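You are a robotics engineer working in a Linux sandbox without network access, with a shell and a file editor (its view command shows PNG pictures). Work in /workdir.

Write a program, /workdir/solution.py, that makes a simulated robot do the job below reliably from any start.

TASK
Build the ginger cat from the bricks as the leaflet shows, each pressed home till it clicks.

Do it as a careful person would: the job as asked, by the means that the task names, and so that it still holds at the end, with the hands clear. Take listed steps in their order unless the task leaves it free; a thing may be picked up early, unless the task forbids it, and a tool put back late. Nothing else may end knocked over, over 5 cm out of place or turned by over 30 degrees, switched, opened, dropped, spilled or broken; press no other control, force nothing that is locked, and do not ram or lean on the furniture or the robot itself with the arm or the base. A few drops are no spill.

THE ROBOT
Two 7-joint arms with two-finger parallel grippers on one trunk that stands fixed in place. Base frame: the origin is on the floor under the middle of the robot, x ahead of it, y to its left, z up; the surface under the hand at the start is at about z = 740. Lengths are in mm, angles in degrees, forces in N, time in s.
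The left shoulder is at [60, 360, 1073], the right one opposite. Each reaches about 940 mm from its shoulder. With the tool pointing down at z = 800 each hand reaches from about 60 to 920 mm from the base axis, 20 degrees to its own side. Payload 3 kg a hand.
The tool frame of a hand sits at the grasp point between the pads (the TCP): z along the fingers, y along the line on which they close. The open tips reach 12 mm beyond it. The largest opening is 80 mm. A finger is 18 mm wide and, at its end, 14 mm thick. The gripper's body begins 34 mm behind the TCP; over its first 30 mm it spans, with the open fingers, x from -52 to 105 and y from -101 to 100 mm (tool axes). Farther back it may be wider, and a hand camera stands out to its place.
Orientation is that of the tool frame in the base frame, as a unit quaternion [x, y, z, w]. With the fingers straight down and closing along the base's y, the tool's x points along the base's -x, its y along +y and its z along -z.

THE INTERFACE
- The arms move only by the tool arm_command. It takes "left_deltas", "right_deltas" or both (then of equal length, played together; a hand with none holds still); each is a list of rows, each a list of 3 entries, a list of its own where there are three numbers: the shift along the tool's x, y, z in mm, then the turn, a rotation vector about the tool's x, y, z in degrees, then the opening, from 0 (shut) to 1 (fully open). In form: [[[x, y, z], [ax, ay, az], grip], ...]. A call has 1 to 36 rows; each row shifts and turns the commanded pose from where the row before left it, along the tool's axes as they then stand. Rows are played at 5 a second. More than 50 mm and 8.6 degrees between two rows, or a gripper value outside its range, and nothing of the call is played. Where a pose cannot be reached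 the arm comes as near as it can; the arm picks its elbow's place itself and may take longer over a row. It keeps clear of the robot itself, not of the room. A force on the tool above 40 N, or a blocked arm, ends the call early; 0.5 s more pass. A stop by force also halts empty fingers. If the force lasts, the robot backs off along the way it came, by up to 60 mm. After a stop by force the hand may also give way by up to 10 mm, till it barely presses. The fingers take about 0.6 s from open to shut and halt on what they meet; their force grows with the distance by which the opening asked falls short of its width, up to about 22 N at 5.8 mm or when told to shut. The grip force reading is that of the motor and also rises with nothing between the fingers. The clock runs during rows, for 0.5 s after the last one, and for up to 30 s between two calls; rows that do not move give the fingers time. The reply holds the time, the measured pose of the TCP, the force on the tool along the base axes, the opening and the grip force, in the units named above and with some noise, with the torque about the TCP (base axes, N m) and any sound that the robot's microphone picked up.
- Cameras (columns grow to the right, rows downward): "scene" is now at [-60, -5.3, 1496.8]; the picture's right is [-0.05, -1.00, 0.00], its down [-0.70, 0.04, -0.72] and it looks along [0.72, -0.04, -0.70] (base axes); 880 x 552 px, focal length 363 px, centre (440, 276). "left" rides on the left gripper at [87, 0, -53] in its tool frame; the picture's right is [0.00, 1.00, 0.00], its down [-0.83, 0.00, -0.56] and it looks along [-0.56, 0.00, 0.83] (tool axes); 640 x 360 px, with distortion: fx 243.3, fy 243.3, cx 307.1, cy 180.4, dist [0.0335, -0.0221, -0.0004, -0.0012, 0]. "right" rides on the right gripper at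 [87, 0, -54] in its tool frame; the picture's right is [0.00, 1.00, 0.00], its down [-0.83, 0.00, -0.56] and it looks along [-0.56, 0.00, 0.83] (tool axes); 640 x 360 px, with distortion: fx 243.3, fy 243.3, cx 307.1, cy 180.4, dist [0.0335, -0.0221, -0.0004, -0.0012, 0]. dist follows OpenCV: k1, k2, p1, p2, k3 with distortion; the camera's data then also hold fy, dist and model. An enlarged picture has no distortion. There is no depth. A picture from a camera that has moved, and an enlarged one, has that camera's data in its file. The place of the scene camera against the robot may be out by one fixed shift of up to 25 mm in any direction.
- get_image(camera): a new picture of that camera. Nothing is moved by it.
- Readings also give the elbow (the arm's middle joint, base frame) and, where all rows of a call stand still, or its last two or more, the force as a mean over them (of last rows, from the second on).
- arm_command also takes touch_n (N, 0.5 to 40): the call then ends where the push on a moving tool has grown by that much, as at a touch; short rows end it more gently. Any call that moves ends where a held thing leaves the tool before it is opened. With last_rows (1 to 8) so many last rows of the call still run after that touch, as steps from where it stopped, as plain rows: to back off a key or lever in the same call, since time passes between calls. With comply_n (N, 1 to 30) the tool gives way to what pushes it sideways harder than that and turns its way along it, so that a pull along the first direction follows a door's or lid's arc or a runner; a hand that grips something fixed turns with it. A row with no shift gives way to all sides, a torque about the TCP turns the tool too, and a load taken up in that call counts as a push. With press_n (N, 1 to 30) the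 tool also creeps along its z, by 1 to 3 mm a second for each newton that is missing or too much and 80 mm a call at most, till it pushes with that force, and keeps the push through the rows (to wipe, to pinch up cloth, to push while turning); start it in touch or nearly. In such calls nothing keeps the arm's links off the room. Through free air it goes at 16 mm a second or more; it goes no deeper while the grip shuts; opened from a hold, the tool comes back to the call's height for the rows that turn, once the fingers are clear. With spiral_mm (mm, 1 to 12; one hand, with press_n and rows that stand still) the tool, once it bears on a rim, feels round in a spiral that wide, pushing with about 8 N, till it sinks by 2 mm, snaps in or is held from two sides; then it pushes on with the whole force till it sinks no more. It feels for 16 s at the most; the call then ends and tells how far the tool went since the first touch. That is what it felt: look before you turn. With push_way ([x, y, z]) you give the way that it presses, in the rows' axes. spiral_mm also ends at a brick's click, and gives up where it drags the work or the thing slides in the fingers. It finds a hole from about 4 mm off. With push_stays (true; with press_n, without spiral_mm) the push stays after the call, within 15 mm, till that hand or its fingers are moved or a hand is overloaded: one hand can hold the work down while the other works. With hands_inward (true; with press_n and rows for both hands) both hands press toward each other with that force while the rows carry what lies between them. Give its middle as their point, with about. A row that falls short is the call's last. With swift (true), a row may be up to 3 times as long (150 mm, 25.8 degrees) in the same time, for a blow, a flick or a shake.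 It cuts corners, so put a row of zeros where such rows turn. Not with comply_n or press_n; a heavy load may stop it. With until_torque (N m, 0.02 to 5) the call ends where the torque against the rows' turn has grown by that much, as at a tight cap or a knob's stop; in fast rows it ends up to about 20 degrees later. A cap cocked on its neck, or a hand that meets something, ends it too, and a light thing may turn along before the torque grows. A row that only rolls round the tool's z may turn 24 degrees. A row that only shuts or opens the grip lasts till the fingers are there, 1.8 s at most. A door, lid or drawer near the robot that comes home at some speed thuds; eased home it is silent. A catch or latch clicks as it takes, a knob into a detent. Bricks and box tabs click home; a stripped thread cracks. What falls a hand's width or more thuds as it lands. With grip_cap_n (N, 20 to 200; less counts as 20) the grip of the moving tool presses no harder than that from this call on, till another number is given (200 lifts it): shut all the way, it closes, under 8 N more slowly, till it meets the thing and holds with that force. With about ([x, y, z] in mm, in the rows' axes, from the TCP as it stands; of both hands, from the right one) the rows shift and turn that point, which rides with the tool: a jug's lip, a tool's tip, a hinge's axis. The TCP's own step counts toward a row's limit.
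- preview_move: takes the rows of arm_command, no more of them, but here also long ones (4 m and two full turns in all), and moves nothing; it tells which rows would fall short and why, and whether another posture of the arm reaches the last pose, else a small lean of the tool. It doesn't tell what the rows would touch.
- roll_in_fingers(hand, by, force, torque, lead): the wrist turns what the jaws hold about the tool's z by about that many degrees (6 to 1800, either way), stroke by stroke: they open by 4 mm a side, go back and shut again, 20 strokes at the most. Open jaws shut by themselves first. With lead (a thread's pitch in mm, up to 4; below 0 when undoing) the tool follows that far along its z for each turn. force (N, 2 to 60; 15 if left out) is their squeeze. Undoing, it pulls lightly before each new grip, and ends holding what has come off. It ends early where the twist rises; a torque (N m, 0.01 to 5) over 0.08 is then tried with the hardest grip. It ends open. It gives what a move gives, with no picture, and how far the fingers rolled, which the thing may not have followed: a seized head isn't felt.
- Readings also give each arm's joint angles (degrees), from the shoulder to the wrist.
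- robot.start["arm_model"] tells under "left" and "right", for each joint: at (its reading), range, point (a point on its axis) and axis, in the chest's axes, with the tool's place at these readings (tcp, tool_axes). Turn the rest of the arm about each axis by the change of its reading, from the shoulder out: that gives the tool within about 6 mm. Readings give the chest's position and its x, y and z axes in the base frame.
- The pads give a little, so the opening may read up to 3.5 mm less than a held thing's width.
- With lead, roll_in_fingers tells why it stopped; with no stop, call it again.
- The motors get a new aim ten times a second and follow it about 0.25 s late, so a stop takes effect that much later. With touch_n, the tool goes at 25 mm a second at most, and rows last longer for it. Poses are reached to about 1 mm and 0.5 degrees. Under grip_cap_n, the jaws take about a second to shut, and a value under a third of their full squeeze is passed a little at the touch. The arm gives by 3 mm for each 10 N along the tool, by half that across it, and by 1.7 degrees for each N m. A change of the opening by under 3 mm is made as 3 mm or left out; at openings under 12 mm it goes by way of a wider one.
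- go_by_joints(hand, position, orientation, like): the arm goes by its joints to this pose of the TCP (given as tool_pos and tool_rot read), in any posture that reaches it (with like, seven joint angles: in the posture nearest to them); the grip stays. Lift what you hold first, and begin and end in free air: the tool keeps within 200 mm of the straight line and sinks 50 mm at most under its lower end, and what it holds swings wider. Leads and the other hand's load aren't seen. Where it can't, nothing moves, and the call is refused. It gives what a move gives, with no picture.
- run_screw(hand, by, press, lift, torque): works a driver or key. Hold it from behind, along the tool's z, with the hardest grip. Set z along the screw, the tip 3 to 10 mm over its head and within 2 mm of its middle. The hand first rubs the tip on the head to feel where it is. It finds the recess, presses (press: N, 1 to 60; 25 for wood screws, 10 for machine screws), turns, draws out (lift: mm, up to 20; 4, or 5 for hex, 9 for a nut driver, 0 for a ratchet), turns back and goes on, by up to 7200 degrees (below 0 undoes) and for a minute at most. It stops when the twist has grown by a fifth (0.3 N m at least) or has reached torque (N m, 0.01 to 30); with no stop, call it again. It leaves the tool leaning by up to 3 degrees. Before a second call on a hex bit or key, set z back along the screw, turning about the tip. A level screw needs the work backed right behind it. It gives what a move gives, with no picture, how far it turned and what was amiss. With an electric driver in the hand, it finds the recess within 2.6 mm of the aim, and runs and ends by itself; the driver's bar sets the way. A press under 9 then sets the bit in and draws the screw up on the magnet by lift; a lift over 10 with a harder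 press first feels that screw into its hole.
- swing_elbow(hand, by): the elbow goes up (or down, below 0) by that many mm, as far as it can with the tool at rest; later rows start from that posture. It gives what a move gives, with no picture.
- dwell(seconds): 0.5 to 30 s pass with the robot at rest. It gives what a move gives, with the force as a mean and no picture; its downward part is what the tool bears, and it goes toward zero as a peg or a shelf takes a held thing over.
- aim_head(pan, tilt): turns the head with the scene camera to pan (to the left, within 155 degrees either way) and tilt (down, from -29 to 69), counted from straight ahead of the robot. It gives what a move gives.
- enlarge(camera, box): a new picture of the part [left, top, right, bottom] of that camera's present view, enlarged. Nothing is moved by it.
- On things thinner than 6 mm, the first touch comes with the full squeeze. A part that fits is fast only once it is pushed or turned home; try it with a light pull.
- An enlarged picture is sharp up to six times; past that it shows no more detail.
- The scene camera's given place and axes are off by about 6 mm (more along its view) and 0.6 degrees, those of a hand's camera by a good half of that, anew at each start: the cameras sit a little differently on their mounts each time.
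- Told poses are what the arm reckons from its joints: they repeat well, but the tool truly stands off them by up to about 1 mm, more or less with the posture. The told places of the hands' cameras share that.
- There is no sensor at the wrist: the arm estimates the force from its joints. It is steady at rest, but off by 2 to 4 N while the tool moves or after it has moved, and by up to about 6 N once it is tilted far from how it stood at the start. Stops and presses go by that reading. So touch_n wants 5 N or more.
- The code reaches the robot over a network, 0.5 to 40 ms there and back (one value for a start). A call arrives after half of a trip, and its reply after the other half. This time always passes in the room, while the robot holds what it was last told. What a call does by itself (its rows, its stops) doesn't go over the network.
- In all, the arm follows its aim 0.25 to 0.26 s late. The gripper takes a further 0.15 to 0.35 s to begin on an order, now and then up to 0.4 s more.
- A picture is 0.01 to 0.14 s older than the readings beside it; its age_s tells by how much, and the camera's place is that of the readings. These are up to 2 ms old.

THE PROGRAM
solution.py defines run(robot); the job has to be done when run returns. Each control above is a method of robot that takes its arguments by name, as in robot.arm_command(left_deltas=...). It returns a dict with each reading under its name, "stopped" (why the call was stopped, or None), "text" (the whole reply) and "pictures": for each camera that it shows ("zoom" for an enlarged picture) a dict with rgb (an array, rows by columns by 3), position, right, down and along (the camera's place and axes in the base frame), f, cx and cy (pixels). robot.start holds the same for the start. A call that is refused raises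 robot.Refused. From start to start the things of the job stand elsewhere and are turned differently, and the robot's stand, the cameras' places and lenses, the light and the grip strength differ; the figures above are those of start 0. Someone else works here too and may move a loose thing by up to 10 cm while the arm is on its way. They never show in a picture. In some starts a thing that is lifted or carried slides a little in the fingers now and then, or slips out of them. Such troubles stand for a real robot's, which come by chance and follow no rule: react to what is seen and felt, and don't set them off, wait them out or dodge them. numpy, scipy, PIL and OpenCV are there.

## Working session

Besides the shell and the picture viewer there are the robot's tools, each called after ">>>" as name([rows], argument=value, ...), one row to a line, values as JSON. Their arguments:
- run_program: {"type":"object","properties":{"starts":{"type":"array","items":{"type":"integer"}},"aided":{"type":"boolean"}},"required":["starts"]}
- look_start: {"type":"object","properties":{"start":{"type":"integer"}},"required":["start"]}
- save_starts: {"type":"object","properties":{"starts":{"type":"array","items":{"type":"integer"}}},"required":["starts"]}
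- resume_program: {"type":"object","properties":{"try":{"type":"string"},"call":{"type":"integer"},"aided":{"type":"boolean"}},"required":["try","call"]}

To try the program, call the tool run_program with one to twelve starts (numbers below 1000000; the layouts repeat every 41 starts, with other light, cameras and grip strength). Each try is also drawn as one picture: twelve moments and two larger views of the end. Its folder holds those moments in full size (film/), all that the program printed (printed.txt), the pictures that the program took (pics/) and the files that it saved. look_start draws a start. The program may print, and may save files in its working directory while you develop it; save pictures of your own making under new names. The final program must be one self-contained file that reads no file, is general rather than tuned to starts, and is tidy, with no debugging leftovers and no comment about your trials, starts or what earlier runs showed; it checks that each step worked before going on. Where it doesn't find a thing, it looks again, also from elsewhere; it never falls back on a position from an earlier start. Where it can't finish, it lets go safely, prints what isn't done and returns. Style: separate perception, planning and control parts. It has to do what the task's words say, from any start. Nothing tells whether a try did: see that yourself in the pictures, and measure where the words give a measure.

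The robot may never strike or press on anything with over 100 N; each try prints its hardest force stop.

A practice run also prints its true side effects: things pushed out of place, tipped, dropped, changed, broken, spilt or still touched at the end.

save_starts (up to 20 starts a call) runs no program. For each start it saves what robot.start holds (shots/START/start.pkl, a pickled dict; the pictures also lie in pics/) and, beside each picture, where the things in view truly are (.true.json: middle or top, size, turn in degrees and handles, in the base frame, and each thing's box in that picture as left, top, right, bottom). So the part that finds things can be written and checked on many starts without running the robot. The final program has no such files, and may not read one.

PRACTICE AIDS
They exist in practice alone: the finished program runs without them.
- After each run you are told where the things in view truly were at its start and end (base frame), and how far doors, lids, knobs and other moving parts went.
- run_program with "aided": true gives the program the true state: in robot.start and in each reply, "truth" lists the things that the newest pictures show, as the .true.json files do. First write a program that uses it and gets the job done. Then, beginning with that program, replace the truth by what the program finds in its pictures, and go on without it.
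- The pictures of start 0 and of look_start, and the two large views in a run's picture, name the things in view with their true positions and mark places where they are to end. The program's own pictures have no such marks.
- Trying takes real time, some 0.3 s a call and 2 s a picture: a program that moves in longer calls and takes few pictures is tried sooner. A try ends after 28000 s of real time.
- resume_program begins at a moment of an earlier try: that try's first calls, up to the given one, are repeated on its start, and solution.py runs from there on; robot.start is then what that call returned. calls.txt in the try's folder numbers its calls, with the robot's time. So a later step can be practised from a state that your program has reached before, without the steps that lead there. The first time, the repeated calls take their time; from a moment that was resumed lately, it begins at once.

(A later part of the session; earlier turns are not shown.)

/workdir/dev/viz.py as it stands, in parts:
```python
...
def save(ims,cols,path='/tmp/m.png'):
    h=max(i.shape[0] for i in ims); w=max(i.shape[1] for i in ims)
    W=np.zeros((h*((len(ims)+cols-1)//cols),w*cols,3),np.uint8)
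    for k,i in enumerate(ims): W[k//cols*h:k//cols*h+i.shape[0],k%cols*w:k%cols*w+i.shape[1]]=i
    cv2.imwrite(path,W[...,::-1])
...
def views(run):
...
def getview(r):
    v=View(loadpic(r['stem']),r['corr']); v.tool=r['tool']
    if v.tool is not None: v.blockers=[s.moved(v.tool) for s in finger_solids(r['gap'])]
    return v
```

```bash
cd /workdir && cat src/d_detect.py src/g_plan.py
```

```text
# ======================================================================================
# Perception: finding the pieces, the base and the leaflet
# ======================================================================================

FAMILY = {"white": "white", "green": "green", "orange": "warm", "red": "warm", "brown": "warm"}


class Colours:
    """A picture's pixels sorted by their colour against that of the table round them."""

    def __init__(self, view):
        logs = np.log(cv2.GaussianBlur(view.rgb, (0, 0), 1.2) + 6)
        tones = np.dstack([logs[..., 0] - logs[..., 1], logs[..., 2] - logs[..., 1], logs[..., 0]])
        plain = (np.abs(tones[..., 0] - 0.08) < 0.16) & (np.abs(tones[..., 1] + 0.22) < 0.2)
        plain &= view.rgb.max(axis=2) > 45
        typical = np.median(tones[plain], axis=0) if plain.any() else np.array([0.08, -0.22, 5.0])
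        bare = plain & np.all(np.abs(tones - typical)[..., :2] < (0.1, 0.11), axis=2)
        reach = 25 * view.scale(view.on_level(view.size / 2, TABLE_Z))
        for _ in range(2):
            self.tones = tones - self._spread(tones, bare, typical, reach)
            bare &= self.tones[..., 1] < 0.025
        red, blue, light = self.tones.transpose(2, 0, 1)
        self.table = self._largest_hull(bare)
        grey = (np.abs(red) < 0.2) & (light > -0.9)
        lit = widen(grey & (blue > 0.06), -2)
        near_lit = cv2.distanceTransform(1 - lit, cv2.DIST_L2, 3) < 0.6 * reach
        shaded = grey & near_lit & (cv2.GaussianBlur(blue.clip(-0.05, 0.08), (0, 0), 1.5) > 0.022)
        self.masks = {"warm": red > 0.22, "green": red < -0.25, "white": shaded}

    @staticmethod
    def _spread(tones, bare, typical, reach, thin=8):
        """The table's tones, carried over the things that lie on it."""
        weighted = np.dstack([tones * bare[..., None], bare]).astype(np.float32)
        small = cv2.resize(weighted, None, fx=1 / thin, fy=1 / thin, interpolation=cv2.INTER_AREA)
        small = cv2.GaussianBlur(small, (0, 0), max(reach / thin, 1.0))
        mean = (small[..., :3] + 1e-3 * typical) / (small[..., 3:] + 1e-3)
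        return cv2.resize(mean.astype(np.float32), tones.shape[1::-1])

    @staticmethod
    def _largest_hull(mask):
        hull = np.zeros(mask.shape, np.uint8)
        for blob in blobs(widen(mask, -2), 1)[:1]:
            fill(hull, cv2.convexHull(cv2.findNonZero(blob.astype(np.uint8)))[:, 0])
        return hull > 0

    def name(self, region):
        """The colour of a region of the picture."""
        if not region.any():
            return None
        red, blue, light = np.median(self.tones[region], axis=0)
        if red < -0.2:
            return "green"
        if red < 0.15:
            return "white" if blue > 0.02 else None
        if light < -0.5 and red < 1.0:
            return "brown"
        return "red" if red > 0.7 and blue > -0.35 * red else "orange"


def blobs(mask, least):
    """The connected parts of a mask with at least so many pixels, the largest first."""
    _, labels, stats, _ = cv2.connectedComponentsWithStats(mask.astype(np.uint8))
    areas = stats[1:, cv2.CC_STAT_AREA]
    return [labels == 1 + i for i in np.argsort(-areas)[:40] if areas[i] >= least]


def centre_of(blob):
    return np.argwhere(blob).mean(axis=0)[::-1]


@dataclass(eq=False)
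class Piece:
    """A loose piece where it was last seen."""
    kind: Kind
    pose: np.ndarray
    support: float = 0.0

    @property
    def corners(self):
        return apply(self.pose, piece_model(self.kind).corners)

    @property
    def bounds(self):
        return self.kind.bounds.moved(self.pose)

    @property
    def radius(self):
        return np.linalg.norm(self.kind.half)

    def overlaps(self, other):
        return self.bounds.distance(other.bounds.corners.mean(axis=0)) < 3


class Silhouettes:
    """Lays the outlines of models over one blob, seen from above on the level z, 1 mm a cell."""

    def __init__(self, view, blob, unknown, z, margin):
        self.eye, self.z = view.eye, z
        rim = view.on_level(cv2.convexHull(cv2.findNonZero(blob.astype(np.uint8)))[:, 0], z)[:, :2]
        self.spot = (rim.min(axis=0) + rim.max(axis=0)) / 2
        reach = np.minimum(rim.max(axis=0) - self.spot, 200) + margin
        self.origin = self.spot - reach
        xs, ys = np.meshgrid(*(start + np.arange(2 * size) for start, size in zip(self.origin, reach)))
        pixels = view.project(np.dstack([xs, ys, np.full_like(xs, z)]))
        self.worth = sample(np.where(blob, 1, np.where(unknown, 0, -1)).astype(np.float32), pixels)
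        self.worth /= max(self.worth.clip(min=0).sum(), 1)

    def best(self, model, rest):
        """The best place for a model that rests in this way, with the share of the blob it explains."""
        pose = shift(*self.spot, self.z) @ rest
        rays = apply(pose, model.corners) - self.eye
        cast = self.eye[:2] + rays[:, :2] * (self.z - self.eye[2]) / rays[:, 2:]
        low = cast.min(axis=0)
        size = (np.ceil(cast.max(axis=0) - low) + 1).astype(int)[::-1]
        if np.any(size > self.worth.shape):
            return -np.inf, pose
        stamp = np.zeros(size, np.uint8)
        fill(stamp, cv2.convexHull((cast - low).astype(np.float32))[:, 0])
        _, score, _, at = cv2.minMaxLoc(cv2.matchTemplate(self.worth, stamp.astype(np.float32), cv2.TM_CCORR))
        parallax = (self.eye[2] - apply(pose, model.middle)[2]) / (self.eye[2] - self.z)
        return score, shift(*(self.origin + at - low) * parallax) @ pose

    def ranked(self, model, rests, count):
        return sorted((self.best(model, rest) for rest in rests), key=lambda found: -found[0])[:count]


def upright(period, step=9):
    return [turn(z=yaw) for yaw in range(0, period, step)]


def explain_blob(view, colours, blob, unknown, family):
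    """The piece that best accounts for a blob, or for a part of it."""
    shapes = {(kind.form, kind.columns): kind for kind in KINDS if FAMILY[kind.colour] == family}
    silhouettes = Silhouettes(view, blob, unknown, TABLE_Z, 30)
    guesses = [(score, kind, pose) for kind in shapes.values()
               for score, pose in silhouettes.ranked(piece_model(kind), upright(kind.period), 4 if kind.period > 180 else 2)]
    top = max(score for score, _, _ in guesses)
    best, best_merit = None, 0.0
    for score, shape, pose in guesses:
        if score < 0.62 * top:
            continue
        fit = EdgeFitter(view, piece_model(shape), pose).search((3, 3, 0, 0, 0, 8)).refine(ON_TABLE).result()
        region = view.mask([apply(fit.pose, shape.body.corners)])
        kind = Kind(colours.name(region & ~unknown), shape.form, shape.columns)
        inside, outside = (region & blob).sum(), (region & ~blob & ~unknown).sum()
        merit = fit.support + 0.5 * (inside - outside) / (blob.sum() * top)
        if kind in KINDS and fit.support > 0.45 and fit.shown > 0.6 and inside > 1.5 * outside and merit > best_merit:
            best, best_merit = Piece(kind, fit.pose, fit.support), merit
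    return best


def find_pieces(view, known):
    """The loose pieces in a picture. known: corner sets of other things that it may show."""
    colours = Colours(view)
    unknown = view.mask([solid.corners for solid in view.blockers] + list(known), 2)
    pieces = []
    for family, mask in colours.masks.items():
        queue = blobs(widen(widen(mask & ~unknown, -1), 1), 60)
        while queue:
            blob = queue.pop()
            spot = view.on_level(centre_of(blob), TABLE_Z + FLAT)
            area = blob.sum() / view.scale(spot) ** 2
            cut = blob[[0, -1]].any() or blob[:, [0, -1]].any()
            if cut or not (200 < area < 12000 and colours.table[blob].mean() > 0.3):
                continue
            piece = explain_blob(view, colours, blob, unknown, family)
            if piece:
                pieces.append(piece)
                taken = view.mask([piece.corners], view.scale(spot))
                unknown |= taken
                queue += blobs(widen(widen(blob & ~taken, -2), 2), 60)
    return pieces


def find_base(view, count=0, height_doubt=0.0):
    """The base with so many pieces on it, wherever it is in the picture, or None."""
    colours = Colours(view)
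    coloured = colours.masks["warm"] | colours.masks["white"] if count else False
    green = colours.masks["green"]
    unknown = view.mask([solid.corners for solid in view.blockers], 2) | coloured | green
    heights = TABLE_Z + np.linspace(-height_doubt, height_doubt, 7 if height_doubt else 1)
    model, fits = cat_model(count), []
    for blob in blobs(widen(widen(widen(green, 3), -6), 3), 200)[:3]:
        if blob.sum() / view.scale(view.on_level(centre_of(blob), TABLE_Z)) ** 2 < 2500:
            continue
        rough = Silhouettes(view, blob, unknown, TABLE_Z, 90).ranked(cat_model(0), upright(180, 4), 1)[0][1]
        rests = [turn(z=yaw_of(rough) + change) for change in np.arange(-6, 7, 1.5)]
        guesses = [Silhouettes(view, blob, unknown, z, 90).ranked(cat_model(0), rests, 1)[0] for z in heights]
        for _, pose in sorted(guesses, key=lambda guess: -guess[0])[:2]:
            for flip in (0, 180) if count else (0,):
                fitter = EdgeFitter(view, model, pose @ turn(z=flip))
                fitter.search((5, 5, height_doubt / 3, 0, 0, 1.5), 1.2)
                fitter.refine(UNBOUND if height_doubt else ON_TABLE, (1.2, 1, 1, 0.8, 0.6, 0.5, 0.4))
                fits.append(fitter.result())
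    best = max(fits, key=lambda fit: fit.support, default=None)
    return best if best and best.support > 0.55 and best.shown > 0.5 else None


def find_leaflet(view):
    """The leaflet's pose, found from the green view from above that is printed on it, or None."""
    mark = apply(SHEET, [0, *np.mean(SHEET_PLAN_VIEW, axis=1)])
    fits = []
    for blob in blobs(widen(Colours(view).masks["green"], 1), 150)[:4]:
        spot = view.on_level(centre_of(blob), TABLE_Z + mark[2])
        for yaw in range(-48, 49, 8):
            fitter = EdgeFitter(view, leaflet_model(), level_pose(*spot, yaw) @ shift(*-mark))
            fitter.search((21, 15, 0, 0, 0, 4), 3.0).refine(ON_TABLE, (4, 3, 2, 2))
            fits.append(fitter.result())
    best = max(fits, key=lambda fit: fit.support * fit.shown, default=None)
    return best if best and best.support > 0.35 else None


# ======================================================================================
# Planning
# ======================================================================================

APPROACH = 70.0
PAD_MIDDLE = 3.3
LOW_TIPS, HIGH_TIPS = 1.2, 6.5


def edge_balls(solids, spacing, radius):
    """Balls along the edges of these bodies."""
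    points = [np.linspace(start, end, int(np.linalg.norm(end - start) / spacing) + 2)
              for solid in solids for start, end, _, _ in solid.edges()]
    return np.insert(np.vstack(points), 3, radius, axis=1)


@lru_cache(maxsize=None)
def hand_balls(opening):
    return np.vstack([edge_balls(finger_solids(opening), 5, 1.0), HAND_BALLS])


@lru_cache(maxsize=None)
def piece_balls(kind):
    return edge_balls([kind.bounds], 8, 0.0)


def moved_balls(pose, balls):
    return np.column_stack([apply(pose, balls[:, :3]), balls[:, 3]])


class Room:
    """Tells how far the robot keeps from a set of obstacles."""

    def __init__(self, solids):
        most = max(len(solid.planes) for solid in solids)
        self.planes = np.array([np.resize(solid.planes, (most, 4)) for solid in solids])

    def clearance(self, balls):
        heights = self.planes[..., :3] @ balls[:, :3].T + self.planes[..., 3:]
        return (heights.max(axis=1) - balls[:, 3]).min()

    def for_arm(self, side, tool, opening):
        """The clearance of fingers, gripper, wrist and forearm, also from the table top."""
        wrist = wrist_of(tool, side)
        forearm = [[*wrist + share * (SHOULDER[side] - wrist), 68] for share in (0, 0.1, 0.2, 0.3)]
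        balls = np.vstack([moved_balls(tool, hand_balls(opening)), forearm])
        large = balls[balls[:, 3] > 5]
        return min(self.clearance(balls), (large[:, 2] - large[:, 3]).min() - TABLE_Z)

    def for_approach(self, side, tool, opening):
        """The clearance on the way in along the fingers; below 0 also if that is out of reach."""
        if reach_left(tool, side) < 6:
            return -np.inf
        return min(self.for_arm(side, tool @ shift(z=-back), opening) for back in (0, 20, APPROACH))


@dataclass
class Grasp:
    """A way to take a piece. hold: the piece's pose in the tool frame."""
    side: str
    tool: np.ndarray
    hold: np.ndarray
    width: float
    opening: float = 0.0
    cost: float = 0.0


def hold_for(kind, quarter, slide, pitch=0):
    """The hold, and the width between the pads, for fingers that close on a standing piece."""
    tall = kind.height == BRICK and not (kind.form == "slope" and quarter % 2)
    angle = np.radians(abs(pitch))
    height = (HIGH_TIPS if tall and not pitch else LOW_TIPS) + 9.1 * (np.cos(angle) + np.sin(angle))
    tool = turn(z=90 * quarter) @ shift(slide, 0, height) @ DOWN @ turn(y=pitch) @ shift(z=-PAD_MIDDLE)
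    return inverse(tool), 2 * kind.half[1 - quarter % 2]


def fitted(grasp, room):
    """The grasp with an opening that keeps clear of the neighbours, or None."""
    for spare, cost in ((12, 0), (6, 8)):
        opening = round(grasp.width + spare)
        clearance = room.for_approach(grasp.side, grasp.tool, opening)
        if clearance > 0.5:
            return replace(grasp, opening=opening, cost=grasp.cost + cost + 2 * max(0, 4 - clearance))
    return None


def building_grasp(kind, pose, step, room):
    """The best grasp from which the right hand can set a piece on the cat, or None.

    The fingers close across the cat, with the camera on the side of its head.
    """
    quarter = 2 if step.yaw == 0 else 0
    hold, width = hold_for(kind, quarter, -step.grip_at)
    grasps = []
    for yaw in range(0, 360, kind.period):
        tool = pose @ turn(z=yaw) @ inverse(hold)
        cost = abs(tool_numbers(tool, "right")[3] - 60) / 40
        grasps.append(fitted(Grasp("right", tool, hold, width, cost=cost), room))
    return min(filter(None, grasps), key=lambda grasp: grasp.cost, default=None)


def any_grasps(piece, room):
    """All grasps of either hand on a piece, the plainest first."""
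    grasps = []
    for side, quarter, pitch in itertools.product(SHOULDER, range(4), (0, -15, 15, 25, 33, 40)):
        room_along = piece.kind.half[quarter % 2]
        for slide in np.array([0, -0.4, 0.4]) * room_along:
            hold, width = hold_for(piece.kind, quarter, slide, pitch)
            cost = 0.5 * abs(pitch) + 0.6 * abs(slide) + 0.1 * width
            if width + 12 <= WIDEST:
                grasps.append(fitted(Grasp(side, piece.pose @ inverse(hold), hold, width, cost=cost), room))
    return sorted(filter(None, grasps), key=lambda grasp: grasp.cost)


@dataclass
class Carry:
    """A piece is taken and set down where the right hand can take it for building."""
    piece: Piece
    grasp: Grasp
    goal: np.ndarray


class Planner:
    """Chooses grasps, free places and ways from what is known of the table."""

    def __init__(self, table):
        self.table = table
        self.spots = np.zeros((0, 2))

    def mark_out_spots(self):
        """Places to set pieces down: only between those where pieces lay, so surely on the table."""
        places = np.array([piece.pose[:2, 3] for piece in self.table.pieces])
        sides = ConvexHull(places).equations
        grid = np.array(list(itertools.product(*map(np.arange, places.min(axis=0), places.max(axis=0), (15, 15)))))
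        self.spots = grid[np.all(grid @ sides[:, :2].T + sides[:, 2] < 0, axis=1)]

    def direct(self, piece, index):
        room = Room(self.table.obstacles(piece, index))
        return building_grasp(piece.kind, piece.pose, STEPS[index], room)

    def free_spots(self, piece, room):
        """The spots with room round this piece, the near and roomy ones first."""
        points = np.insert(self.spots, 2, TABLE_Z + 3, axis=1)
        free = (room.planes[..., :3] @ points.T + room.planes[..., 3:]).max(axis=1).min(axis=0) - piece.radius
        cost = np.linalg.norm(self.spots - piece.pose[:2, 3], axis=1) - 8 * np.minimum(free, 35)
        reachable = np.linalg.norm(self.spots - SHOULDER["right"][:2], axis=1) < 770
        return [self.spots[i] for i in np.argsort(cost) if free[i] > 8 and reachable[i]]

    def carry(self, piece, index):
        """A way to bring a piece to where it can be taken for step index, or None."""
        room, later = (Room(self.table.obstacles(piece, count)) for count in (None, index))
        grasps = any_grasps(piece, room)[:6]
        for spot in self.free_spots(piece, room)[:60] if grasps else ():
            for change in (0, -30, 30, -60, 60, -90, 90, -120, 120, -150, 150, 180):
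                goal = level_pose(*spot, TABLE_Z, yaw_of(piece.pose) + change)
                usable = (grasp for grasp in grasps
                          if room.for_approach(grasp.side, goal @ inverse(grasp.hold), grasp.opening) > 3)
                grasp = next(usable, None)
                after = grasp and building_grasp(piece.kind, goal, STEPS[index], later)
                if after and after.cost < 5:
                    return Carry(piece, grasp, goal)
        return None

    def way(self, side, start, goal, opening, load=None):
        """Poses to pass on the way between two poses: up as far as needed, across, and down."""
        room = Room(self.table.obstacles())
        for height in np.arange(max(start[2, 3], goal[2, 3]), TABLE_Z + 330, 15):
            ends = [shift(z=height - pose[2, 3]) @ pose for pose in (start, goal)]
            poses = tool_path(*ends, side, np.linspace(0, 1, 25))
            clear = np.array([room.for_arm(side, pose, opening) for pose in poses])
            if load is not None:
                clear = np.minimum(clear, [room.clearance(moved_balls(pose, load)) for pose in poses])
            if clear.min() >= min(12, clear[0] - 1, clear[-1] - 1) and clear.min() > 3:
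                return [*ends, goal]
        return [shift(z=TABLE_Z + 330 - pose[2, 3]) @ pose for pose in (start, goal)] + [goal]
```

```bash
cd /workdir && cat dev/tail.py dev/x2.py dev/viz.py dev/t13.py; ls runs; ls runs/010_start0; cat runs/010_start0/log.txt | tail -60
```

```text
# ---- development logging (not in the final program)
import time as _time, pickle as _pickle, traceback as _tb, os as _os
np.set_printoptions(precision=2, suppress=True, linewidth=220)
_LOG = []
_N = [0]
def log(*a):
    with open('log.txt', 'a') as f:
        print('[%d]' % _N[0], *a, file=f)
class _Spy:
    def __init__(s, robot):
        s._r = robot; s.start = robot.start; s.Refused = robot.Refused; s.last = robot.start
    def __getattr__(s, name):
        fn = getattr(s._r, name)
        def call(**kw):
            r = fn(**kw); _N[0] += 1; s.last = r
            if name == 'arm_command':
                h = 'left' if 'left_deltas' in kw else 'right'
                T = shift(*r[h + '_tool_pos']); T[:3, :3] = Rotation.from_quat(r[h + '_tool_rot']).as_matrix()
                log('   cmd', h[0], len(kw[h + '_deltas']), 't%.0f' % r['clock'], tool_numbers(T, h), 'F', r.get(h + '_mean force', r[h + '_force']), 'o', r[h + '_opening'], r[h + '_grip_force'],
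                    {k: v for k, v in kw.items() if 'deltas' not in k} or '', r.get('stopped') or '', r.get('heard') or '')
            return r
        return call
def _fmt(x):
    if isinstance(x, np.ndarray) and x.shape == (4, 4): return str(np.r_[x[:3, 3], yaw_of(x), x[2, :2] * 57.3])
    if isinstance(x, Piece): return '<%s %s %.2f>' % (x.kind, _fmt(x.pose), x.support)
    if isinstance(x, Fit): return '<fit %s sup %.2f shown %.2f>' % (_fmt(x.pose), x.support, x.shown)
    if isinstance(x, Step): return 'step%d %s' % (STEPS.index(x), x.kind)
    if isinstance(x, Grasp): return '<grasp %s %s open %s cost %.1f>' % (x.side, tool_numbers(x.tool, x.side), x.opening, x.cost)
    if isinstance(x, (list, tuple)): return '[' + ', '.join(map(_fmt, x)) + ']'
    if isinstance(x, View): return 'view'
    return str(x)
def _trace(cls, *names, result=False):
    for name in names:
        def make(fn, name):
            def w(self, *a, **k):
                if not result: log(name, *map(_fmt, a))
                r = fn(self, *a, **k)
                if result: log(' ', name, '->', _fmt(r))
                return r
            return w
        if hasattr(cls, name): setattr(cls, name, make(getattr(cls, name), name))
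_trace(Builder, 'add', 'carry', 'take', 'set_down', 'press', 'drag', 'recover', 'push_home')
_trace(Sight, 'look_at_piece', 'read_hold', result=True)
_seat = Sight.look_at_seat
def _look_at_seat(self, step, hold):
    b = self.table.base
    hold = _seat(self, step, hold)
    log('  seat: base moved', to_vector(inverse(b) @ self.table.base), 'base', _fmt(self.table.base), 'piece rel seat', to_vector(inverse(self.table.base @ step.seat) @ self.arms['right'].pose @ hold))
    return hold
Sight.look_at_seat = _look_at_seat
_solve = solve_camera
def solve_camera(*a):
    r = _solve(*a); log('  camera', len(a[0]), to_vector(r[0]), _fmt(r[1]), '%.2f' % r[2]); return r
_survey = Sight.survey
def _surv(self):
    _survey(self); log('survey', len(self.table.pieces), 'leaflet', _fmt(self.table.leaflet), '\n    ' + '\n    '.join(map(_fmt, self.table.pieces)))
Sight.survey = _surv
_enl = Sight.enlarge
def _enlarge(self, name, pixels):
    v = _enl(self, name, pixels)
    with open('views.pkl', 'ab') as f:
        _pickle.dump(dict(n=_N[0], name=name, corr=self.corrections[name], tool=v.tool, gap=self.arms[name].gap if name in self.arms else 0, base=self.table.base, built=self.table.built,
                          leaflet=self.table.leaflet, pieces=[(KINDS.index(p.kind), p.pose) for p in self.table.pieces]), f)
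    return v
Sight.enlarge = _enlarge
_Trouble_init = Trouble.__init__
def _ti(self, *a):
    _Trouble_init(self, *a); log('TROUBLE', *a)
Trouble.__init__ = _ti
_run = run
def run(robot):
    try:
        _run(_Spy(robot))
    except Exception as e:
        log(_tb.format_exc()); print('EXC', repr(e))

def _p(self, step, hold):
    arm=self.arms['right']
    offs=[(0,0)]+[(x,0) for x in (-1.6,-1.2,-.8,-.4,.4,.8,1.2,1.6)]+[(0,y) for y in (-1.6,-1.2,-.8,-.4,.4,.8,1.2,1.6)]+[(0,0)]
    for dx,dy in offs:
        goal=self.table.base@shift(dx,dy,5.5)@step.seat@inverse(hold)
        arm.settle(goal,within=0.2)
        s=arm.aim
        arm.play([shift(z=-d)@s for d in (0.7,1.4,2.1,2.8,3.3,3.3,3.3)])
        hold=self.sight.look_at_seat(step,hold)
        log('RES',dx,dy,to_vector(inverse(self.table.base @ step.seat) @ arm.pose @ hold),arm.force,arm.heard,arm.pose[2,3])
        if arm.heard: break
        arm.glide([shift(z=1)@s],stride=3)
    raise RuntimeError('done')
Builder.press = _p
import cv2, numpy as np, pickle
from lib import *
np.set_printoptions(precision=2, suppress=True, linewidth=200)
def draw(view, items, z=2):
    im=cv2.resize(view.rgb.astype(np.uint8),None,fx=z,fy=z,interpolation=cv2.INTER_CUBIC)
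    for model,pose,*label in items:
        F=EdgeFitter(view,model,pose)
        for u in view.project(apply(pose,model.points[F.index])):
            cv2.circle(im,tuple(np.round(((u+0.5)*z-0.5)*16).astype(int)),12,(0,255,255),-1,cv2.LINE_AA,4)
        if label:
            u=view.project(pose[:3,3])*z; cv2.putText(im,label[0],(int(u[0])-40,int(u[1])+30),0,0.45,(0,0,255),1,cv2.LINE_AA)
    return im
def save(ims,cols,path='/tmp/m.png'):
    h=max(i.shape[0] for i in ims); w=max(i.shape[1] for i in ims)
    W=np.zeros((h*((len(ims)+cols-1)//cols),w*cols,3),np.uint8)
    for k,i in enumerate(ims): W[k//cols*h:k//cols*h+i.shape[0],k%cols*w:k%cols*w+i.shape[1]]=i
    cv2.imwrite(path,W[...,::-1])
def load(i): return pickle.load(open(f'/workdir/data/{i}.pkl','rb'))
import json
from PIL import Image
def loadpic(stem):
    p=json.load(open(stem+'.json')); p['rgb']=np.array(Image.open(stem+'.png').convert('RGB')); return p
def tool_pose(r,h):
    P=shift(*r[h+'_tool_pos']); P[:3,:3]=Rotation.from_quat(r[h+'_tool_rot']).as_matrix(); return P
def wire(im,view,solids,z=2,col=(255,0,255)):
    for s in solids:
        for a,b,_,_ in s.edges():
            u=((view.project(np.array([a,b]))+0.5)*z-0.5).clip(-5000,5000)
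            cv2.line(im,tuple(np.round(u[0]).astype(int)),tuple(np.round(u[1]).astype(int)),col,1,cv2.LINE_AA)
    return im

def cat_corners(pose,count): return [k.bounds.moved(pose@s).corners for k,s in cat_parts(count)]
import glob
def views(run):
    d=glob.glob(f'/workdir/runs/{run}*')[0]; recs=[]
    with open(d+'/views.pkl','rb') as f:
        while True:
            try: recs.append(pickle.load(f))
            except EOFError: break
    files=sorted(glob.glob(d+'/pics/*zoom.png'),key=lambda p:int(p.split('/')[-1].split('_')[0]))
    out={}
    for r,f in zip(recs,files):
        r['stem']=f[:-4]; out[r['n']]=r
    return out
def getview(r):
    v=View(loadpic(r['stem']),r['corr']); v.tool=r['tool']
    if v.tool is not None: v.blockers=[s.moved(v.tool) for s in finger_solids(r['gap'])]
    return v
from viz import *
import lib
def dims_fit(cases):
    # cases: (view, kind, pose); unknown dims: d_half, d_height, d_studh, d_rim, d_hole
    H=np.zeros((5,5)); g=np.zeros(5); per=[]
    for v,kind,pose in cases:
        m=piece_model(kind); F=EdgeFitter(v,m,pose).refine(UNBOUND)
        px,n,tr=F.layout(); sc=v.scale(F.pose[:3,3]); off,cl=F.offsets(px,n,max(0.5*sc,1.5))
        P=m.points[F.index]; so=m.sort[F.index]; T=m.tangents[F.index]
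        out=np.column_stack([T[:,1],-T[:,0],0*T[:,0]])
        D=np.zeros((5,len(P),3))
        D[0][so==0,:2]=(np.sign(P[:,:2])*(np.abs(np.abs(P[:,:2])-kind.half)<1e-3))[so==0]
        D[1][:,2]=np.minimum(P[:,2]/kind.height,1); D[2][so>0,2]=1; D[3][so==1]=out[so==1]; D[4][so==2]=out[so==2]
        J=np.column_stack([np.einsum('nk,nkm->nm',n,tr)]+[((v.project(apply(F.pose,P+0.1*d))-px)*n).sum(1)/0.1 for d in D])/sc
        off=off/sc; x=np.zeros(11)
        for _ in range(8):
            w=cl/(1+((off-J@x)/0.12)**2)**2; A=(J.T*w)@J+1e-4*np.eye(11); b=(J.T*w)@off; x=np.linalg.solve(A,b)
        S=A[6:,6:]-A[6:,:6]@np.linalg.solve(A[:6,:6],A[:6,6:]); H+=S; g+=S@x[6:]; per.append(x)
    return np.linalg.solve(H,g),np.array(per)
if __name__=='__main__':
    R=views('010'); K=STEPS[0].kind; hold=hold_for(K,2,0)[0]; A=[];B=[];C=[]
    for n,r in R.items():
        v=getview(r)
        if n>=34:
            h=Sight.read_hold(None,v,K,hold); A.append((v,K,v.tool@h.pose))
            if n>34:
                v=getview(r); v.blockers.append(K.bounds.moved(v.tool@h.pose)); c=EdgeFitter(v,cat_model(0),r['base']).search((5,5,0,0,0,2)).refine(UNBOUND).result(); B.append((v,BASE,c.pose))
        elif n in (5,7,9,11,13): C.append((v,BASE,find_base(v,0,10).pose))
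    for S in (A,B,C):
        d,per=dims_fit(S); print(d); print(per[:5])
002_start0
003_start0
003_start1
003_start2
003_start3
003_start4
003_start7
004_start0
005_start0
006_start0
006_start1
006_start10
006_start2
006_start3
006_start4
006_start5
006_start7
007_start0
008_start0
009_start0
010_start0
calls.txt
film
film.png
log.txt
pics
printed.txt
solution.py
views.pkl
[157]    cmd r 3 t193 [772.3  -77.9  773.4   87.49  -0.24   0.09] F [0.2, 0.6, 1.5] o 30.8 22.0   
[158]    cmd r 2 t194 [772.3  -78.   774.6   87.    -0.24   0.09] F [0.2, -0.1, 1.1] o 30.8 22.2   
[159]    cmd r 2 t195 [772.2  -78.3  773.8   87.    -0.24   0.09] F [0.8, -1.0, 1.3] o 30.8 21.8   
[160]    cmd r 7 t197 [772.7  -78.3  772.3   87.    -0.24   0.09] F [-0.12, -1.08, 5.59] o 30.8 22.2   
[161]   read_hold -> <fit [-0.89  0.03 21.76 -0.21  0.27 -0.  ] sup 0.78 shown 0.81>
[161]   seat: base moved [-0.06  0.24 -0.17 -0.02 -0.01  0.02] base [ 770.35 -109.24  740.09  -92.37   -0.14   -0.1 ] piece rel seat [ 0.16  1.01  3.97  0.03 -0.12 -0.42]
[161] RES 0 0.8 [ 0.16  1.01  3.97  0.03 -0.12 -0.42] [-0.12 -1.08  5.59]  772.3
[162]    cmd r 4 t198 [771.7  -78.2  774.7   87.    -0.24   0.09] F [0.8, 0.0, 0.1] o 30.8 21.6   
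[163]    cmd r 3 t199 [772.3  -78.3  773.7   87.49  -0.24   0.09] F [0.3, 0.3, 0.4] o 30.8 22.0   
[164]    cmd r 2 t200 [773.2  -78.4  773.5   87.49  -0.24   0.09] F [0.3, 0.0, 0.8] o 30.8 22.0   
[165]    cmd r 2 t201 [773.3  -78.4  773.6   87.49  -0.24   0.09] F [0.2, 0.0, 0.9] o 30.8 22.0   
[166]    cmd r 2 t202 [772.8  -77.6  774.6   87.57   0.41   0.07] F [0.0, -0.3, 0.9] o 30.8 22.0   
[167]    cmd r 2 t203 [772.8  -78.6  773.4   87.    -0.24   0.09] F [0.1, 0.3, 1.8] o 30.8 22.3   
[168]    cmd r 2 t204 [772.8  -78.4  773.6   87.57  -0.16   0.17] F [0.2, 0.6, 1.3] o 30.8 21.9   
[169]    cmd r 7 t206 [773.1  -78.2  772.4   87.57  -0.16   0.17] F [-0.87, -0.21, 5.24] o 30.8 22.5   
[170]   read_hold -> <fit [-1.06  0.03 21.72 -0.22  0.66  0.09] sup 0.73 shown 0.90>
[170]   seat: base moved [-0.12 -0.09  0.1   0.06 -0.01 -0.06] base [ 770.26 -109.13  740.19  -92.43   -0.12   -0.05] piece rel seat [-0.04  1.42  4.02 -0.2   0.38  0.22]
[170] RES 0 1.2 [-0.04  1.42  4.02 -0.2   0.38  0.22] [-0.87 -0.21  5.24]  772.4
[171]    cmd r 4 t207 [772.8  -78.2  774.4   87.57  -0.16   0.17] F [0.8, 0.7, 0.1] o 30.8 21.5   
[172]    cmd r 3 t208 [772.9  -78.2  773.2   87.57  -0.16   0.17] F [0.2, 1.0, 0.4] o 30.8 21.5   
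[173]    cmd r 2 t209 [772.7  -78.2  774.4   87.57  -0.74  -0.39] F [0.6, 0.3, 0.4] o 30.8 22.0   
[174]    cmd r 2 t210 [773.8  -78.1  774.    87.    -0.73   0.1 ] F [0.0, -0.3, -0.8] o 30.8 22.0   
[175]    cmd r 2 t211 [773.3  -78.2  773.9   87.    -0.73   0.1 ] F [-0.4, 0.7, -0.6] o 30.8 22.6   
[176]    cmd r 7 t213 [773.5  -77.8  772.5   87.41  -0.49   0.01] F [-1.19, -0.2, 4.32] o 30.8 21.9   
[177]   read_hold -> <fit [-0.88  0.08 21.73 -0.4   0.28  0.08] sup 0.75 shown 0.82>
[177]   seat: base moved [ 0.01  0.46 -0.07 -0.01  0.01 -0.01] base [ 770.73 -109.15  740.12  -92.43   -0.14   -0.05] piece rel seat [-0.16  1.36  4.17 -0.02 -0.34  0.24]
[177] RES 0 1.6 [-0.16  1.36  4.17 -0.02 -0.34  0.24] [-1.19 -0.2   4.32]  772.5
[178]    cmd r 4 t215 [773.1  -77.8  774.4   87.41  -0.49   0.01] F [-0.3, 1.5, 0.5] o 30.8 21.8   
[179]    cmd r 3 t216 [772.2  -78.7  774.2   87.41   0.     0.  ] F [0.1, 0.9, 1.0] o 30.8 22.3   
[180]    cmd r 2 t217 [772.2  -77.3  773.1   86.92   0.     0.  ] F [0.7, 0.8, 1.0] o 30.8 22.0   
[181]    cmd r 2 t218 [771.5  -77.7  774.1   87.25  -0.41  -0.07] F [0.2, 0.6, 0.8] o 30.8 21.5   
[182]    cmd r 2 t218 [772.1  -78.3  773.8   87.25  -0.41  -0.07] F [0.0, 0.3, 0.9] o 30.8 22.2   
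[183]    cmd r 2 t219 [772.1  -78.4  773.9   87.25   0.24  -0.09] F [-0.6, 0.6, 0.8] o 30.8 21.4   
[184]    cmd r 2 t220 [772.3  -78.5  774.    87.25  -0.41  -0.07] F [-0.5, 0.6, 1.5] o 30.8 22.7   
[185]    cmd r 7 t222 [772.8  -78.3  772.3   87.25  -0.32   0.01] F [-1.35, -0.01, 6.05] o 30.8 21.7   
[186]   read_hold -> <fit [-1.04  0.1  21.7  -0.44  0.76  0.2 ] sup 0.76 shown 0.89>
[186]   seat: base moved [0.09 0.29 0.12 0.01 0.01 0.01] base [ 771.01 -109.25  740.24  -92.43   -0.15   -0.05] piece rel seat [ 0.06  0.37  3.87 -0.15  0.29  0.11]
[186] RES 0 0 [ 0.06  0.37  3.87 -0.15  0.29  0.11] [-1.35 -0.01  6.05]  772.3
[187]    cmd r 4 t224 [771.9  -78.3  774.5   87.25  -0.24  -0.08] F [-0.2, -0.2, -0.1] o 30.8 22.2   
[187] Traceback (most recent call last):
  File "solution.py", line 1468, in run
    _run(_Spy(robot))
    ~~~~^^^^^^^^^^^^^
  File "solution.py", line 1393, in run
    Builder(robot).build()
    ~~~~~~~~~~~~~~~~~~~~^^
  File "solution.py", line 1381, in build
    self.advance()
    ~~~~~~~~~~~~^^
  File "solution.py", line 1372, in advance
    self.add(min(ready, key=lambda piece: gap(piece.pose, self.table.base)), index)
    ~~~~~~~~^^^^^^^^^^^^^^^^^^^^^^^^^^^^^^^^^^^^^^^^^^^^^^^^^^^^^^^^^^^^^^^^^^^^^^^
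  File "solution.py", line 1432, in w
    r = fn(self, *a, **k)
  File "solution.py", line 1358, in add
    clicked = self.press(step, hold)
  File "solution.py", line 1484, in _p
    raise RuntimeError('done')
RuntimeError: done
```

```bash
cd /workdir && grep RES runs/010_start0/log.txt; sed -n 1,75p runs/010_start0/log.txt | grep -v '^    <' | cut -c1-200; ls runs/010_start0/pics | tail -5
```

```text
[52] RES 0 0 [-1.22 -0.35  3.29  0.14 -0.04 -0.28] [ 0.21 -0.06  2.62]  768.7
[61] RES -1.6 0 [-1.03 -0.31  3.25 -0.27  0.07  0.07] [ 0.08 -1.17  2.5 ]  768.7
[67] RES -1.2 0 [-1.21 -0.25  3.42 -0.2   0.18 -0.08] [ 0.02 -0.7   3.34]  768.9
[76] RES -0.8 0 [-0.66  0.5   4.21  0.   -0.33 -0.18] [-1.65 -1.07  5.46]  769.7
[81] RES -0.4 0 [-0.1   0.09  4.06 -0.01  0.55 -0.33] [-0.17 -0.68  4.22]  769.4
[90] RES 0.4 0 [ 0.58  0.53  4.46  0.15 -0.47  0.39] [-0.35 -0.81  4.15]  769.7
[99] RES 0.8 0 [0.23 0.02 4.32 0.19 0.11 0.46] [-1.47 -1.56  4.3 ]  769.6
[108] RES 1.2 0 [ 1.19  0.02  4.04 -0.02  0.35  0.11] [ 0.25 -0.34  5.37]  769.5
[116] RES 1.6 0 [ 1.58  0.56  3.93  0.08 -0.33  0.17] [-0.13  0.28  5.19]  769.4
[125] RES 0 -1.6 [-0.2  -1.89  4.47  0.03  0.33 -0.31] [-1.52 -1.35  5.06]  769.8
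[132] RES 0 -1.2 [-0.45 -0.86  3.84  0.12  0.12  0.09] [-1.03 -0.76  4.63]  769.5
[141] RES 0 -0.8 [ 0.38 -0.79  3.8   0.06  0.21  0.02] [ 0.08 -0.99  2.89]  769.5
[150] RES 0 -0.4 [0.01 0.45 3.62 0.1  0.16 0.24] [-2.   -2.47 15.3 ]  772.1
[155] RES 0 0.4 [-0.39  0.07  3.74 -0.04  0.09  0.23] [-0.67  0.22  4.81]  772.2
[161] RES 0 0.8 [ 0.16  1.01  3.97  0.03 -0.12 -0.42] [-0.12 -1.08  5.59]  772.3
[170] RES 0 1.2 [-0.04  1.42  4.02 -0.2   0.38  0.22] [-0.87 -0.21  5.24]  772.4
[177] RES 0 1.6 [-0.16  1.36  4.17 -0.02 -0.34  0.24] [-1.19 -0.2   4.32]  772.5
[186] RES 0 0 [ 0.06  0.37  3.87 -0.15  0.29  0.11] [-1.35 -0.01  6.05]  772.3
[1]    cmd l 10 t2 [ 469.8   520.8  1000.1    -0.11   -0.11    0.  ] F [2.5, -1.0, -1.2] o 80.1 0.1   
[2]    cmd r 11 t5 [ 470.1  -519.9  1000.1    -0.11    0.      0.  ] F [1.4, 0.4, 1.2] o 80.1 0.1   
[4]    cmd r 19 t12 [ 686.3 -124.2  869.9    0.     0.     0. ] F [0.0, 0.4, 1.0] o 80.1 0.1   
[5]   camera 1 [-0.08 -4.58  6.56  0.09 -0.23 -0.15] [ 767.17 -107.11  740.65  -92.47    0.      0.  ] 0.08
[6]    cmd r 8 t14 [ 717.   -107.3   855.2     0.      0.12   24.82] F [1.2, -0.4, 0.6] o 80.1 0.1   
[7]   camera 2 [ 0.02 -5.03  7.59 -0.   -0.38 -0.01] [ 767.83 -107.73  739.82  -92.69    0.      0.  ] 0.08
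[8]    cmd r 14 t18 [ 718.   -107.7   854.8   -50.05    0.1    -0.05] F [-0.3, 0.4, 0.6] o 80.1 0.0   
[9]   camera 3 [-1.94 -6.08  7.19 -0.07 -0.43  0.05] [ 766.96 -109.99  740.02  -92.76    0.      0.  ] 0.12
[10]    cmd r 24 t24 [ 727.5  -130.4   854.7    89.84  -20.12    0.27] F [-0.3, 0.5, 0.4] o 80.1 0.0   
[11]   camera 4 [-2.35 -6.13  7.31 -0.01 -0.39  0.  ] [ 766.68 -110.12  739.78  -92.71    0.      0.  ] 0.14
[12]    cmd r 14 t27 [ 716.7  -130.3   854.3   149.98    0.08   -0.14] F [0.3, 0.1, 0.4] o 80.1 0.2   
[13]   camera 5 [-2.07 -6.02  7.06 -0.   -0.43  0.11] [ 766.7  -110.08  740.01  -92.83    0.      0.  ] 0.15
[14]    cmd r 26 t33 [ 470.4  -520.6   999.7     0.23    0.34    0.12] F [0.5, 0.0, 0.5] o 80.1 0.0   
[15]    cmd l 21 t38 [656.     0.9  869.5   -0.11   0.     0.11] F [0.9, 0.5, -2.0] o 80.1 0.0   
[16]   camera 1 [-1.02  1.32 -3.62 -0.22  0.03  0.09] [ 766.87 -109.89  739.69  -93.02    0.      0.  ] 0.04
[17]    cmd l 9 t41 [656.1    0.9  869.8  -50.05   0.16  -0.2 ] F [-0.4, -1.6, 0.0] o 80.1 0.1   
[18]   camera 2 [-2.12  0.46 -4.57 -0.2   0.2   0.02] [ 765.87 -110.21  739.67  -92.89    0.      0.  ] 0.07
[19]    cmd l 10 t44 [ 656.3     0.6   869.8  -110.11    0.23   -0.12] F [-0.6, -0.7, -0.4] o 80.1 0.0   
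[20]   camera 3 [-2.24  0.98 -4.44 -0.16  0.21  0.05] [ 766.17 -110.42  739.65  -92.9     0.      0.  ] 0.12
[21]    cmd l 21 t49 [469.2  521.1  999.7    0.     0.11   0.23] F [1.0, -0.8, -2.0] o 80.1 0.0   
[22]   camera 1 [ -9.87 -10.87 -20.86   0.1   -0.37   0.1 ] [ 766.7  -110.08  740.    -92.83    0.      0.  ] 0.03
[26] survey 20 leaflet [ 899.29 -114.93  740.     10.43   -0.     -0.  ] 
[26] add <white 2x2 brick [ 625.82 -206.04  740.      3.06    0.     -0.  ] 0.73> 0
[27]    cmd r 20 t59 [ 625.8  -206.4   828.6    92.92   -0.08    0.08] F [-0.7, 0.3, 0.9] o 44.1 0.0   
[28]   look_at_piece -> <white 2x2 brick [ 625.62 -205.53  740.      3.21   -0.      0.  ] 0.83>
[28] take <white 2x2 brick [ 625.62 -205.53  740.      3.21   -0.      0.  ] 0.83> <grasp right [ 625.62 -205.53  758.9    93.21    0.      0.  ] open 44 cost 0.8>
[29]    cmd r 5 t60 [ 625.5  -205.4   798.6    93.4    -0.16   -0.  ] F [-0.9, -1.2, 0.6] o 44.1 0.0   
[30]    cmd r 10 t63 [ 625.5  -205.6   759.     93.4    -0.08    0.08] F [0.8, 0.0, 1.3] o 44.1 0.1 {'touch_n': 9.0}  
[31]    cmd r 1 t64 [ 625.5  -205.6   759.2    93.4    -0.08    0.08] F [0.76, 0.07, 1.3] o 44.1 0.0   
[32]    cmd r 3 t65 [ 625.5  -205.6   759.1    93.4    -0.08    0.08] F [0.75, 0.09, 1.29] o 31.1 22.0   
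[33]    cmd r 5 t66 [ 625.3  -205.7   794.4    93.4    -0.08    0.08] F [0.2, -0.3, -1.2] o 31.1 22.1   
[34]   read_hold -> <fit [-1.27 -0.02 19.02  0.2   0.05 -0.15] sup 0.79 shown 0.90>
[35]    cmd r 11 t69 [768.2  -79.3  805.4   87.57  -0.08   0.08] F [-0.7, -0.9, 0.5] o 31.1 22.0   
[36]   read_hold -> <fit [-0.91 -0.05 18.9   0.28  0.03 -0.23] sup 0.77 shown 0.90>
[36]   seat: base moved [ 0.42  0.01 -0.01  0.01  0.02  0.04] base [ 766.68 -110.49  740.    -92.79   -0.02    0.01] piece rel seat [-0.13  0.02 40.08  0.14 -0.08  0.08]
[37]    cmd r 11 t72 [767.7  -79.4  774.3   87.57  -0.08   0.08] F [-0.4, 0.4, 0.1] o 31.1 22.0 {'touch_n': 9.0}  
[38]   read_hold -> <fit [-1.   -0.04 18.87  0.22  0.33 -0.15] sup 0.79 shown 0.90>
[38]   seat: base moved [-0.09  0.15  0.08 -0.05  0.08  0.  ] base [ 766.84 -110.41  740.08  -92.79   -0.1    -0.05] piece rel seat [-0.01 -0.65  8.89  0.11  0.14  0.13]
[39]    cmd r 3 t73 [768.   -79.3  771.1   87.57  -0.08   0.08] F [-1.0, -0.2, 0.2] o 31.1 21.9   
[40]    cmd r 2 t74 [768.   -79.4  771.2   87.57  -0.08   0.08] F [-0.9, -0.1, 0.0] o 31.1 21.8   
[41]    cmd r 2 t75 [769.   -79.4  771.1   87.57  -0.57   0.09] F [-0.5, 0.2, 0.6] o 31.1 22.1   
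[42]    cmd r 2 t76 [768.   -79.3  770.1   87.25  -0.23   0.41] F [-0.3, -0.1, 0.6] o 31.1 21.7   
[43]    cmd r 2 t77 [768.   -79.5  771.7   87.25  -0.23   0.41] F [0.1, 0.0, 0.3] o 31.1 22.8   
[44]    cmd r 2 t78 [768.7  -79.4  770.5   87.73  -0.24  -0.08] F [-0.4, -0.2, 0.5] o 31.1 22.5   
[45]    cmd r 3 t79 [767.9  -79.5  771.7   87.73  -0.24  -0.08] F [0.3, 0.0, 0.4] o 31.1 22.3   
[46]    cmd r 2 t80 [768.1  -79.2  770.6   87.25  -0.23   0.41] F [0.1, 0.5, 0.6] o 31.1 22.1   
[47]    cmd r 2 t81 [768.1  -79.3  770.5   87.25  -0.23   0.41] F [0.0, 0.3, 0.6] o 31.1 21.9   
[48]    cmd r 2 t82 [768.6  -79.7  771.    87.73  -0.24  -0.08] F [0.0, 0.7, -0.5] o 31.1 22.1   
[49]    cmd r 2 t83 [769.   -79.7  771.5   87.41  -0.24   0.09] F [-0.1, 1.0, -0.2] o 31.1 21.5   
[50]    cmd r 2 t84 [768.1  -79.8  770.6   87.41  -0.24   0.09] F [0.0, 0.5, 0.0] o 31.1 22.2   
[51]    cmd r 7 t86 [768.3  -79.   768.7   87.25  -0.24   0.09] F [0.21, -0.06, 2.62] o 31.1 21.8   
[52]   read_hold -> <fit [-0.88 -0.05 18.81  0.23  0.29 -0.15] sup 0.70 shown 0.82>
[52]   seat: base moved [ 0.96  0.34  0.06 -0.02 -0.01  0.08] base [ 767.13 -111.39  740.14  -92.71   -0.09   -0.07] piece rel seat [-1.22 -0.35  3.29  0.14 -0.04 -0.28]
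[52] RES 0 0 [-1.22 -0.35  3.29  0.14 -0.04 -0.28] [ 0.21 -0.06  2.62]  768.7
[53]    cmd r 4 t87 [767.4  -79.3  772.    87.41  -0.24   0.09] F [-0.4, 0.3, -0.2] o 31.1 21.8   
197_zoom.png
205_zoom.json
205_zoom.png
215_zoom.json
215_zoom.png
```

```bash
cd /workdir && grep -E "seat:|cmd r 7|read_hold" runs/010_start0/log.txt | cut -c1-190 | head -36; cat > dev/t14.py <<'E'
from viz import *
R=views('010')
ims=[]
for n in (38,52,76,81):
    v=getview(R[n]); ims.append(cv2.resize(v.rgb.astype(np.uint8),None,fx=1.4,fy=1.4,interpolation=cv2.INTER_CUBIC))
save(ims,2)
E
cd dev && python3 t14.py
```

```text
[34]   read_hold -> <fit [-1.27 -0.02 19.02  0.2   0.05 -0.15] sup 0.79 shown 0.90>
[36]   read_hold -> <fit [-0.91 -0.05 18.9   0.28  0.03 -0.23] sup 0.77 shown 0.90>
[36]   seat: base moved [ 0.42  0.01 -0.01  0.01  0.02  0.04] base [ 766.68 -110.49  740.    -92.79   -0.02    0.01] piece rel seat [-0.13  0.02 40.08  0.14 -0.08  0.08]
[38]   read_hold -> <fit [-1.   -0.04 18.87  0.22  0.33 -0.15] sup 0.79 shown 0.90>
[38]   seat: base moved [-0.09  0.15  0.08 -0.05  0.08  0.  ] base [ 766.84 -110.41  740.08  -92.79   -0.1    -0.05] piece rel seat [-0.01 -0.65  8.89  0.11  0.14  0.13]
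[51]    cmd r 7 t86 [768.3  -79.   768.7   87.25  -0.24   0.09] F [0.21, -0.06, 2.62] o 31.1 21.8   
[52]   read_hold -> <fit [-0.88 -0.05 18.81  0.23  0.29 -0.15] sup 0.70 shown 0.82>
[52]   seat: base moved [ 0.96  0.34  0.06 -0.02 -0.01  0.08] base [ 767.13 -111.39  740.14  -92.71   -0.09   -0.07] piece rel seat [-1.22 -0.35  3.29  0.14 -0.04 -0.28]
[60]    cmd r 7 t95 [768.9  -78.3  768.7   87.73  -0.24   0.41] F [0.08, -1.17, 2.5] o 31.1 22.5   
[61]   read_hold -> <fit [-0.84 -0.04 18.78  0.18  0.43 -0.12] sup 0.74 shown 0.82>
[61]   seat: base moved [-0.88  0.52  0.06  0.05  0.01  0.19] base [ 767.7  -110.53  740.2   -92.51   -0.11   -0.02] piece rel seat [-1.03 -0.31  3.25 -0.27  0.07  0.07]
[66]    cmd r 7 t101 [769.2  -78.   768.9   87.73  -0.16   0.33] F [0.02, -0.7, 3.34] o 31.1 22.1   
[67]   read_hold -> <fit [-0.87 -0.03 18.79  0.23  0.46 -0.08] sup 0.76 shown 0.82>
[67]   seat: base moved [-0.18  0.29  0.02 -0.02 -0.    0.09] base [ 768.   -110.36  740.22  -92.42   -0.1    -0.04] piece rel seat [-1.21 -0.25  3.42 -0.2   0.18 -0.08]
[75]    cmd r 7 t110 [770.   -78.4  769.7   87.57  -0.4    0.25] F [-1.65, -1.07, 5.46] o 31.1 22.3   
[76]   read_hold -> <fit [-0.96 -0.01 18.86  0.04  0.18 -0.18] sup 0.78 shown 0.84>
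[76]   seat: base moved [-0.2   0.14 -0.05 -0.02 -0.01  0.13] base [ 768.15 -110.17  740.17  -92.29   -0.1    -0.06] piece rel seat [-0.66  0.5   4.21  0.   -0.33 -0.18]
[80]    cmd r 7 t115 [769.9  -78.9  769.4   87.49   0.08   0.08] F [-0.17, -0.68, 4.22] o 31.1 22.3   
[81]   read_hold -> <fit [-0.89  0.01 18.76  0.1   0.55 -0.01] sup 0.76 shown 0.82>
[81]   seat: base moved [-0.14  0.38 -0.04 -0.01 -0.01  0.01] base [ 768.53 -110.04  740.13  -92.28   -0.09   -0.07] piece rel seat [-0.1   0.09  4.06 -0.01  0.55 -0.33]
[89]    cmd r 7 t124 [770.4  -79.2  769.7   88.06  -0.65   0.01] F [-0.35, -0.81, 4.15] o 31.1 22.5   
[90]   read_hold -> <fit [-0.97  0.02 18.86 -0.03  0.25 -0.07] sup 0.76 shown 0.90>
[90]   seat: base moved [-0.24  0.06 -0.19  0.   -0.02 -0.02] base [ 768.6  -109.8   739.94  -92.31   -0.07   -0.06] piece rel seat [ 0.58  0.53  4.46  0.15 -0.47  0.39]
[98]    cmd r 7 t134 [769.9  -78.9  769.6   88.06  -0.24  -0.08] F [-1.47, -1.56, 4.3] o 31.1 21.9   
[99]   read_hold -> <fit [-0.95  0.03 18.79 -0.11  0.47 -0.04] sup 0.74 shown 0.90>
[99]   seat: base moved [-0.05  0.01  0.08 -0.01  0.04  0.01] base [ 768.62 -109.75  740.02  -92.3    -0.11   -0.07] piece rel seat [0.23 0.02 4.32 0.19 0.11 0.46]
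[107]    cmd r 7 t143 [770.6  -80.1  769.5   87.57  -0.16   0.  ] F [0.25, -0.34, 5.37] o 31.1 22.3   
[108]   read_hold -> <fit [-0.96  0.04 18.79 -0.13  0.63  0.03] sup 0.74 shown 0.90>
[108]   seat: base moved [ 0.16  0.67  0.19  0.06  0.01 -0.12] base [ 769.28 -109.94  740.21  -92.41   -0.12   -0.01] piece rel seat [ 1.19  0.02  4.04 -0.02  0.35  0.11]
[115]    cmd r 7 t151 [771.   -80.5  769.4   87.57  -0.49   0.01] F [-0.13, 0.28, 5.19] o 31.1 22.1   
[116]   read_hold -> <fit [-1.    0.07 18.89 -0.24  0.27  0.01] sup 0.78 shown 0.90>
[116]   seat: base moved [ 0.07 -0.14 -0.09 -0.06  0.    0.05] base [ 769.14 -110.01  740.11  -92.36   -0.12   -0.08] piece rel seat [ 1.58  0.56  3.93  0.08 -0.33  0.17]
[124]    cmd r 7 t160 [769.1  -78.4  769.8   87.08  -0.08  -0.08] F [-1.52, -1.35, 5.06] o 31.1 22.2   
[125]   read_hold -> <fit [-0.88  0.07 18.75 -0.2   0.5   0.09] sup 0.71 shown 0.82>
[125]   seat: base moved [-0.24  0.48  0.02  0.04 -0.03 -0.04] base [ 769.63 -109.78  740.13  -92.4    -0.09   -0.04] piece rel seat [-0.2  -1.89  4.47  0.03  0.33 -0.31]
[131]    cmd r 7 t167 [770.2  -78.2  769.5   87.57  -0.16   0.  ] F [-1.03, -0.76, 4.63] o 31.1 21.8   
```

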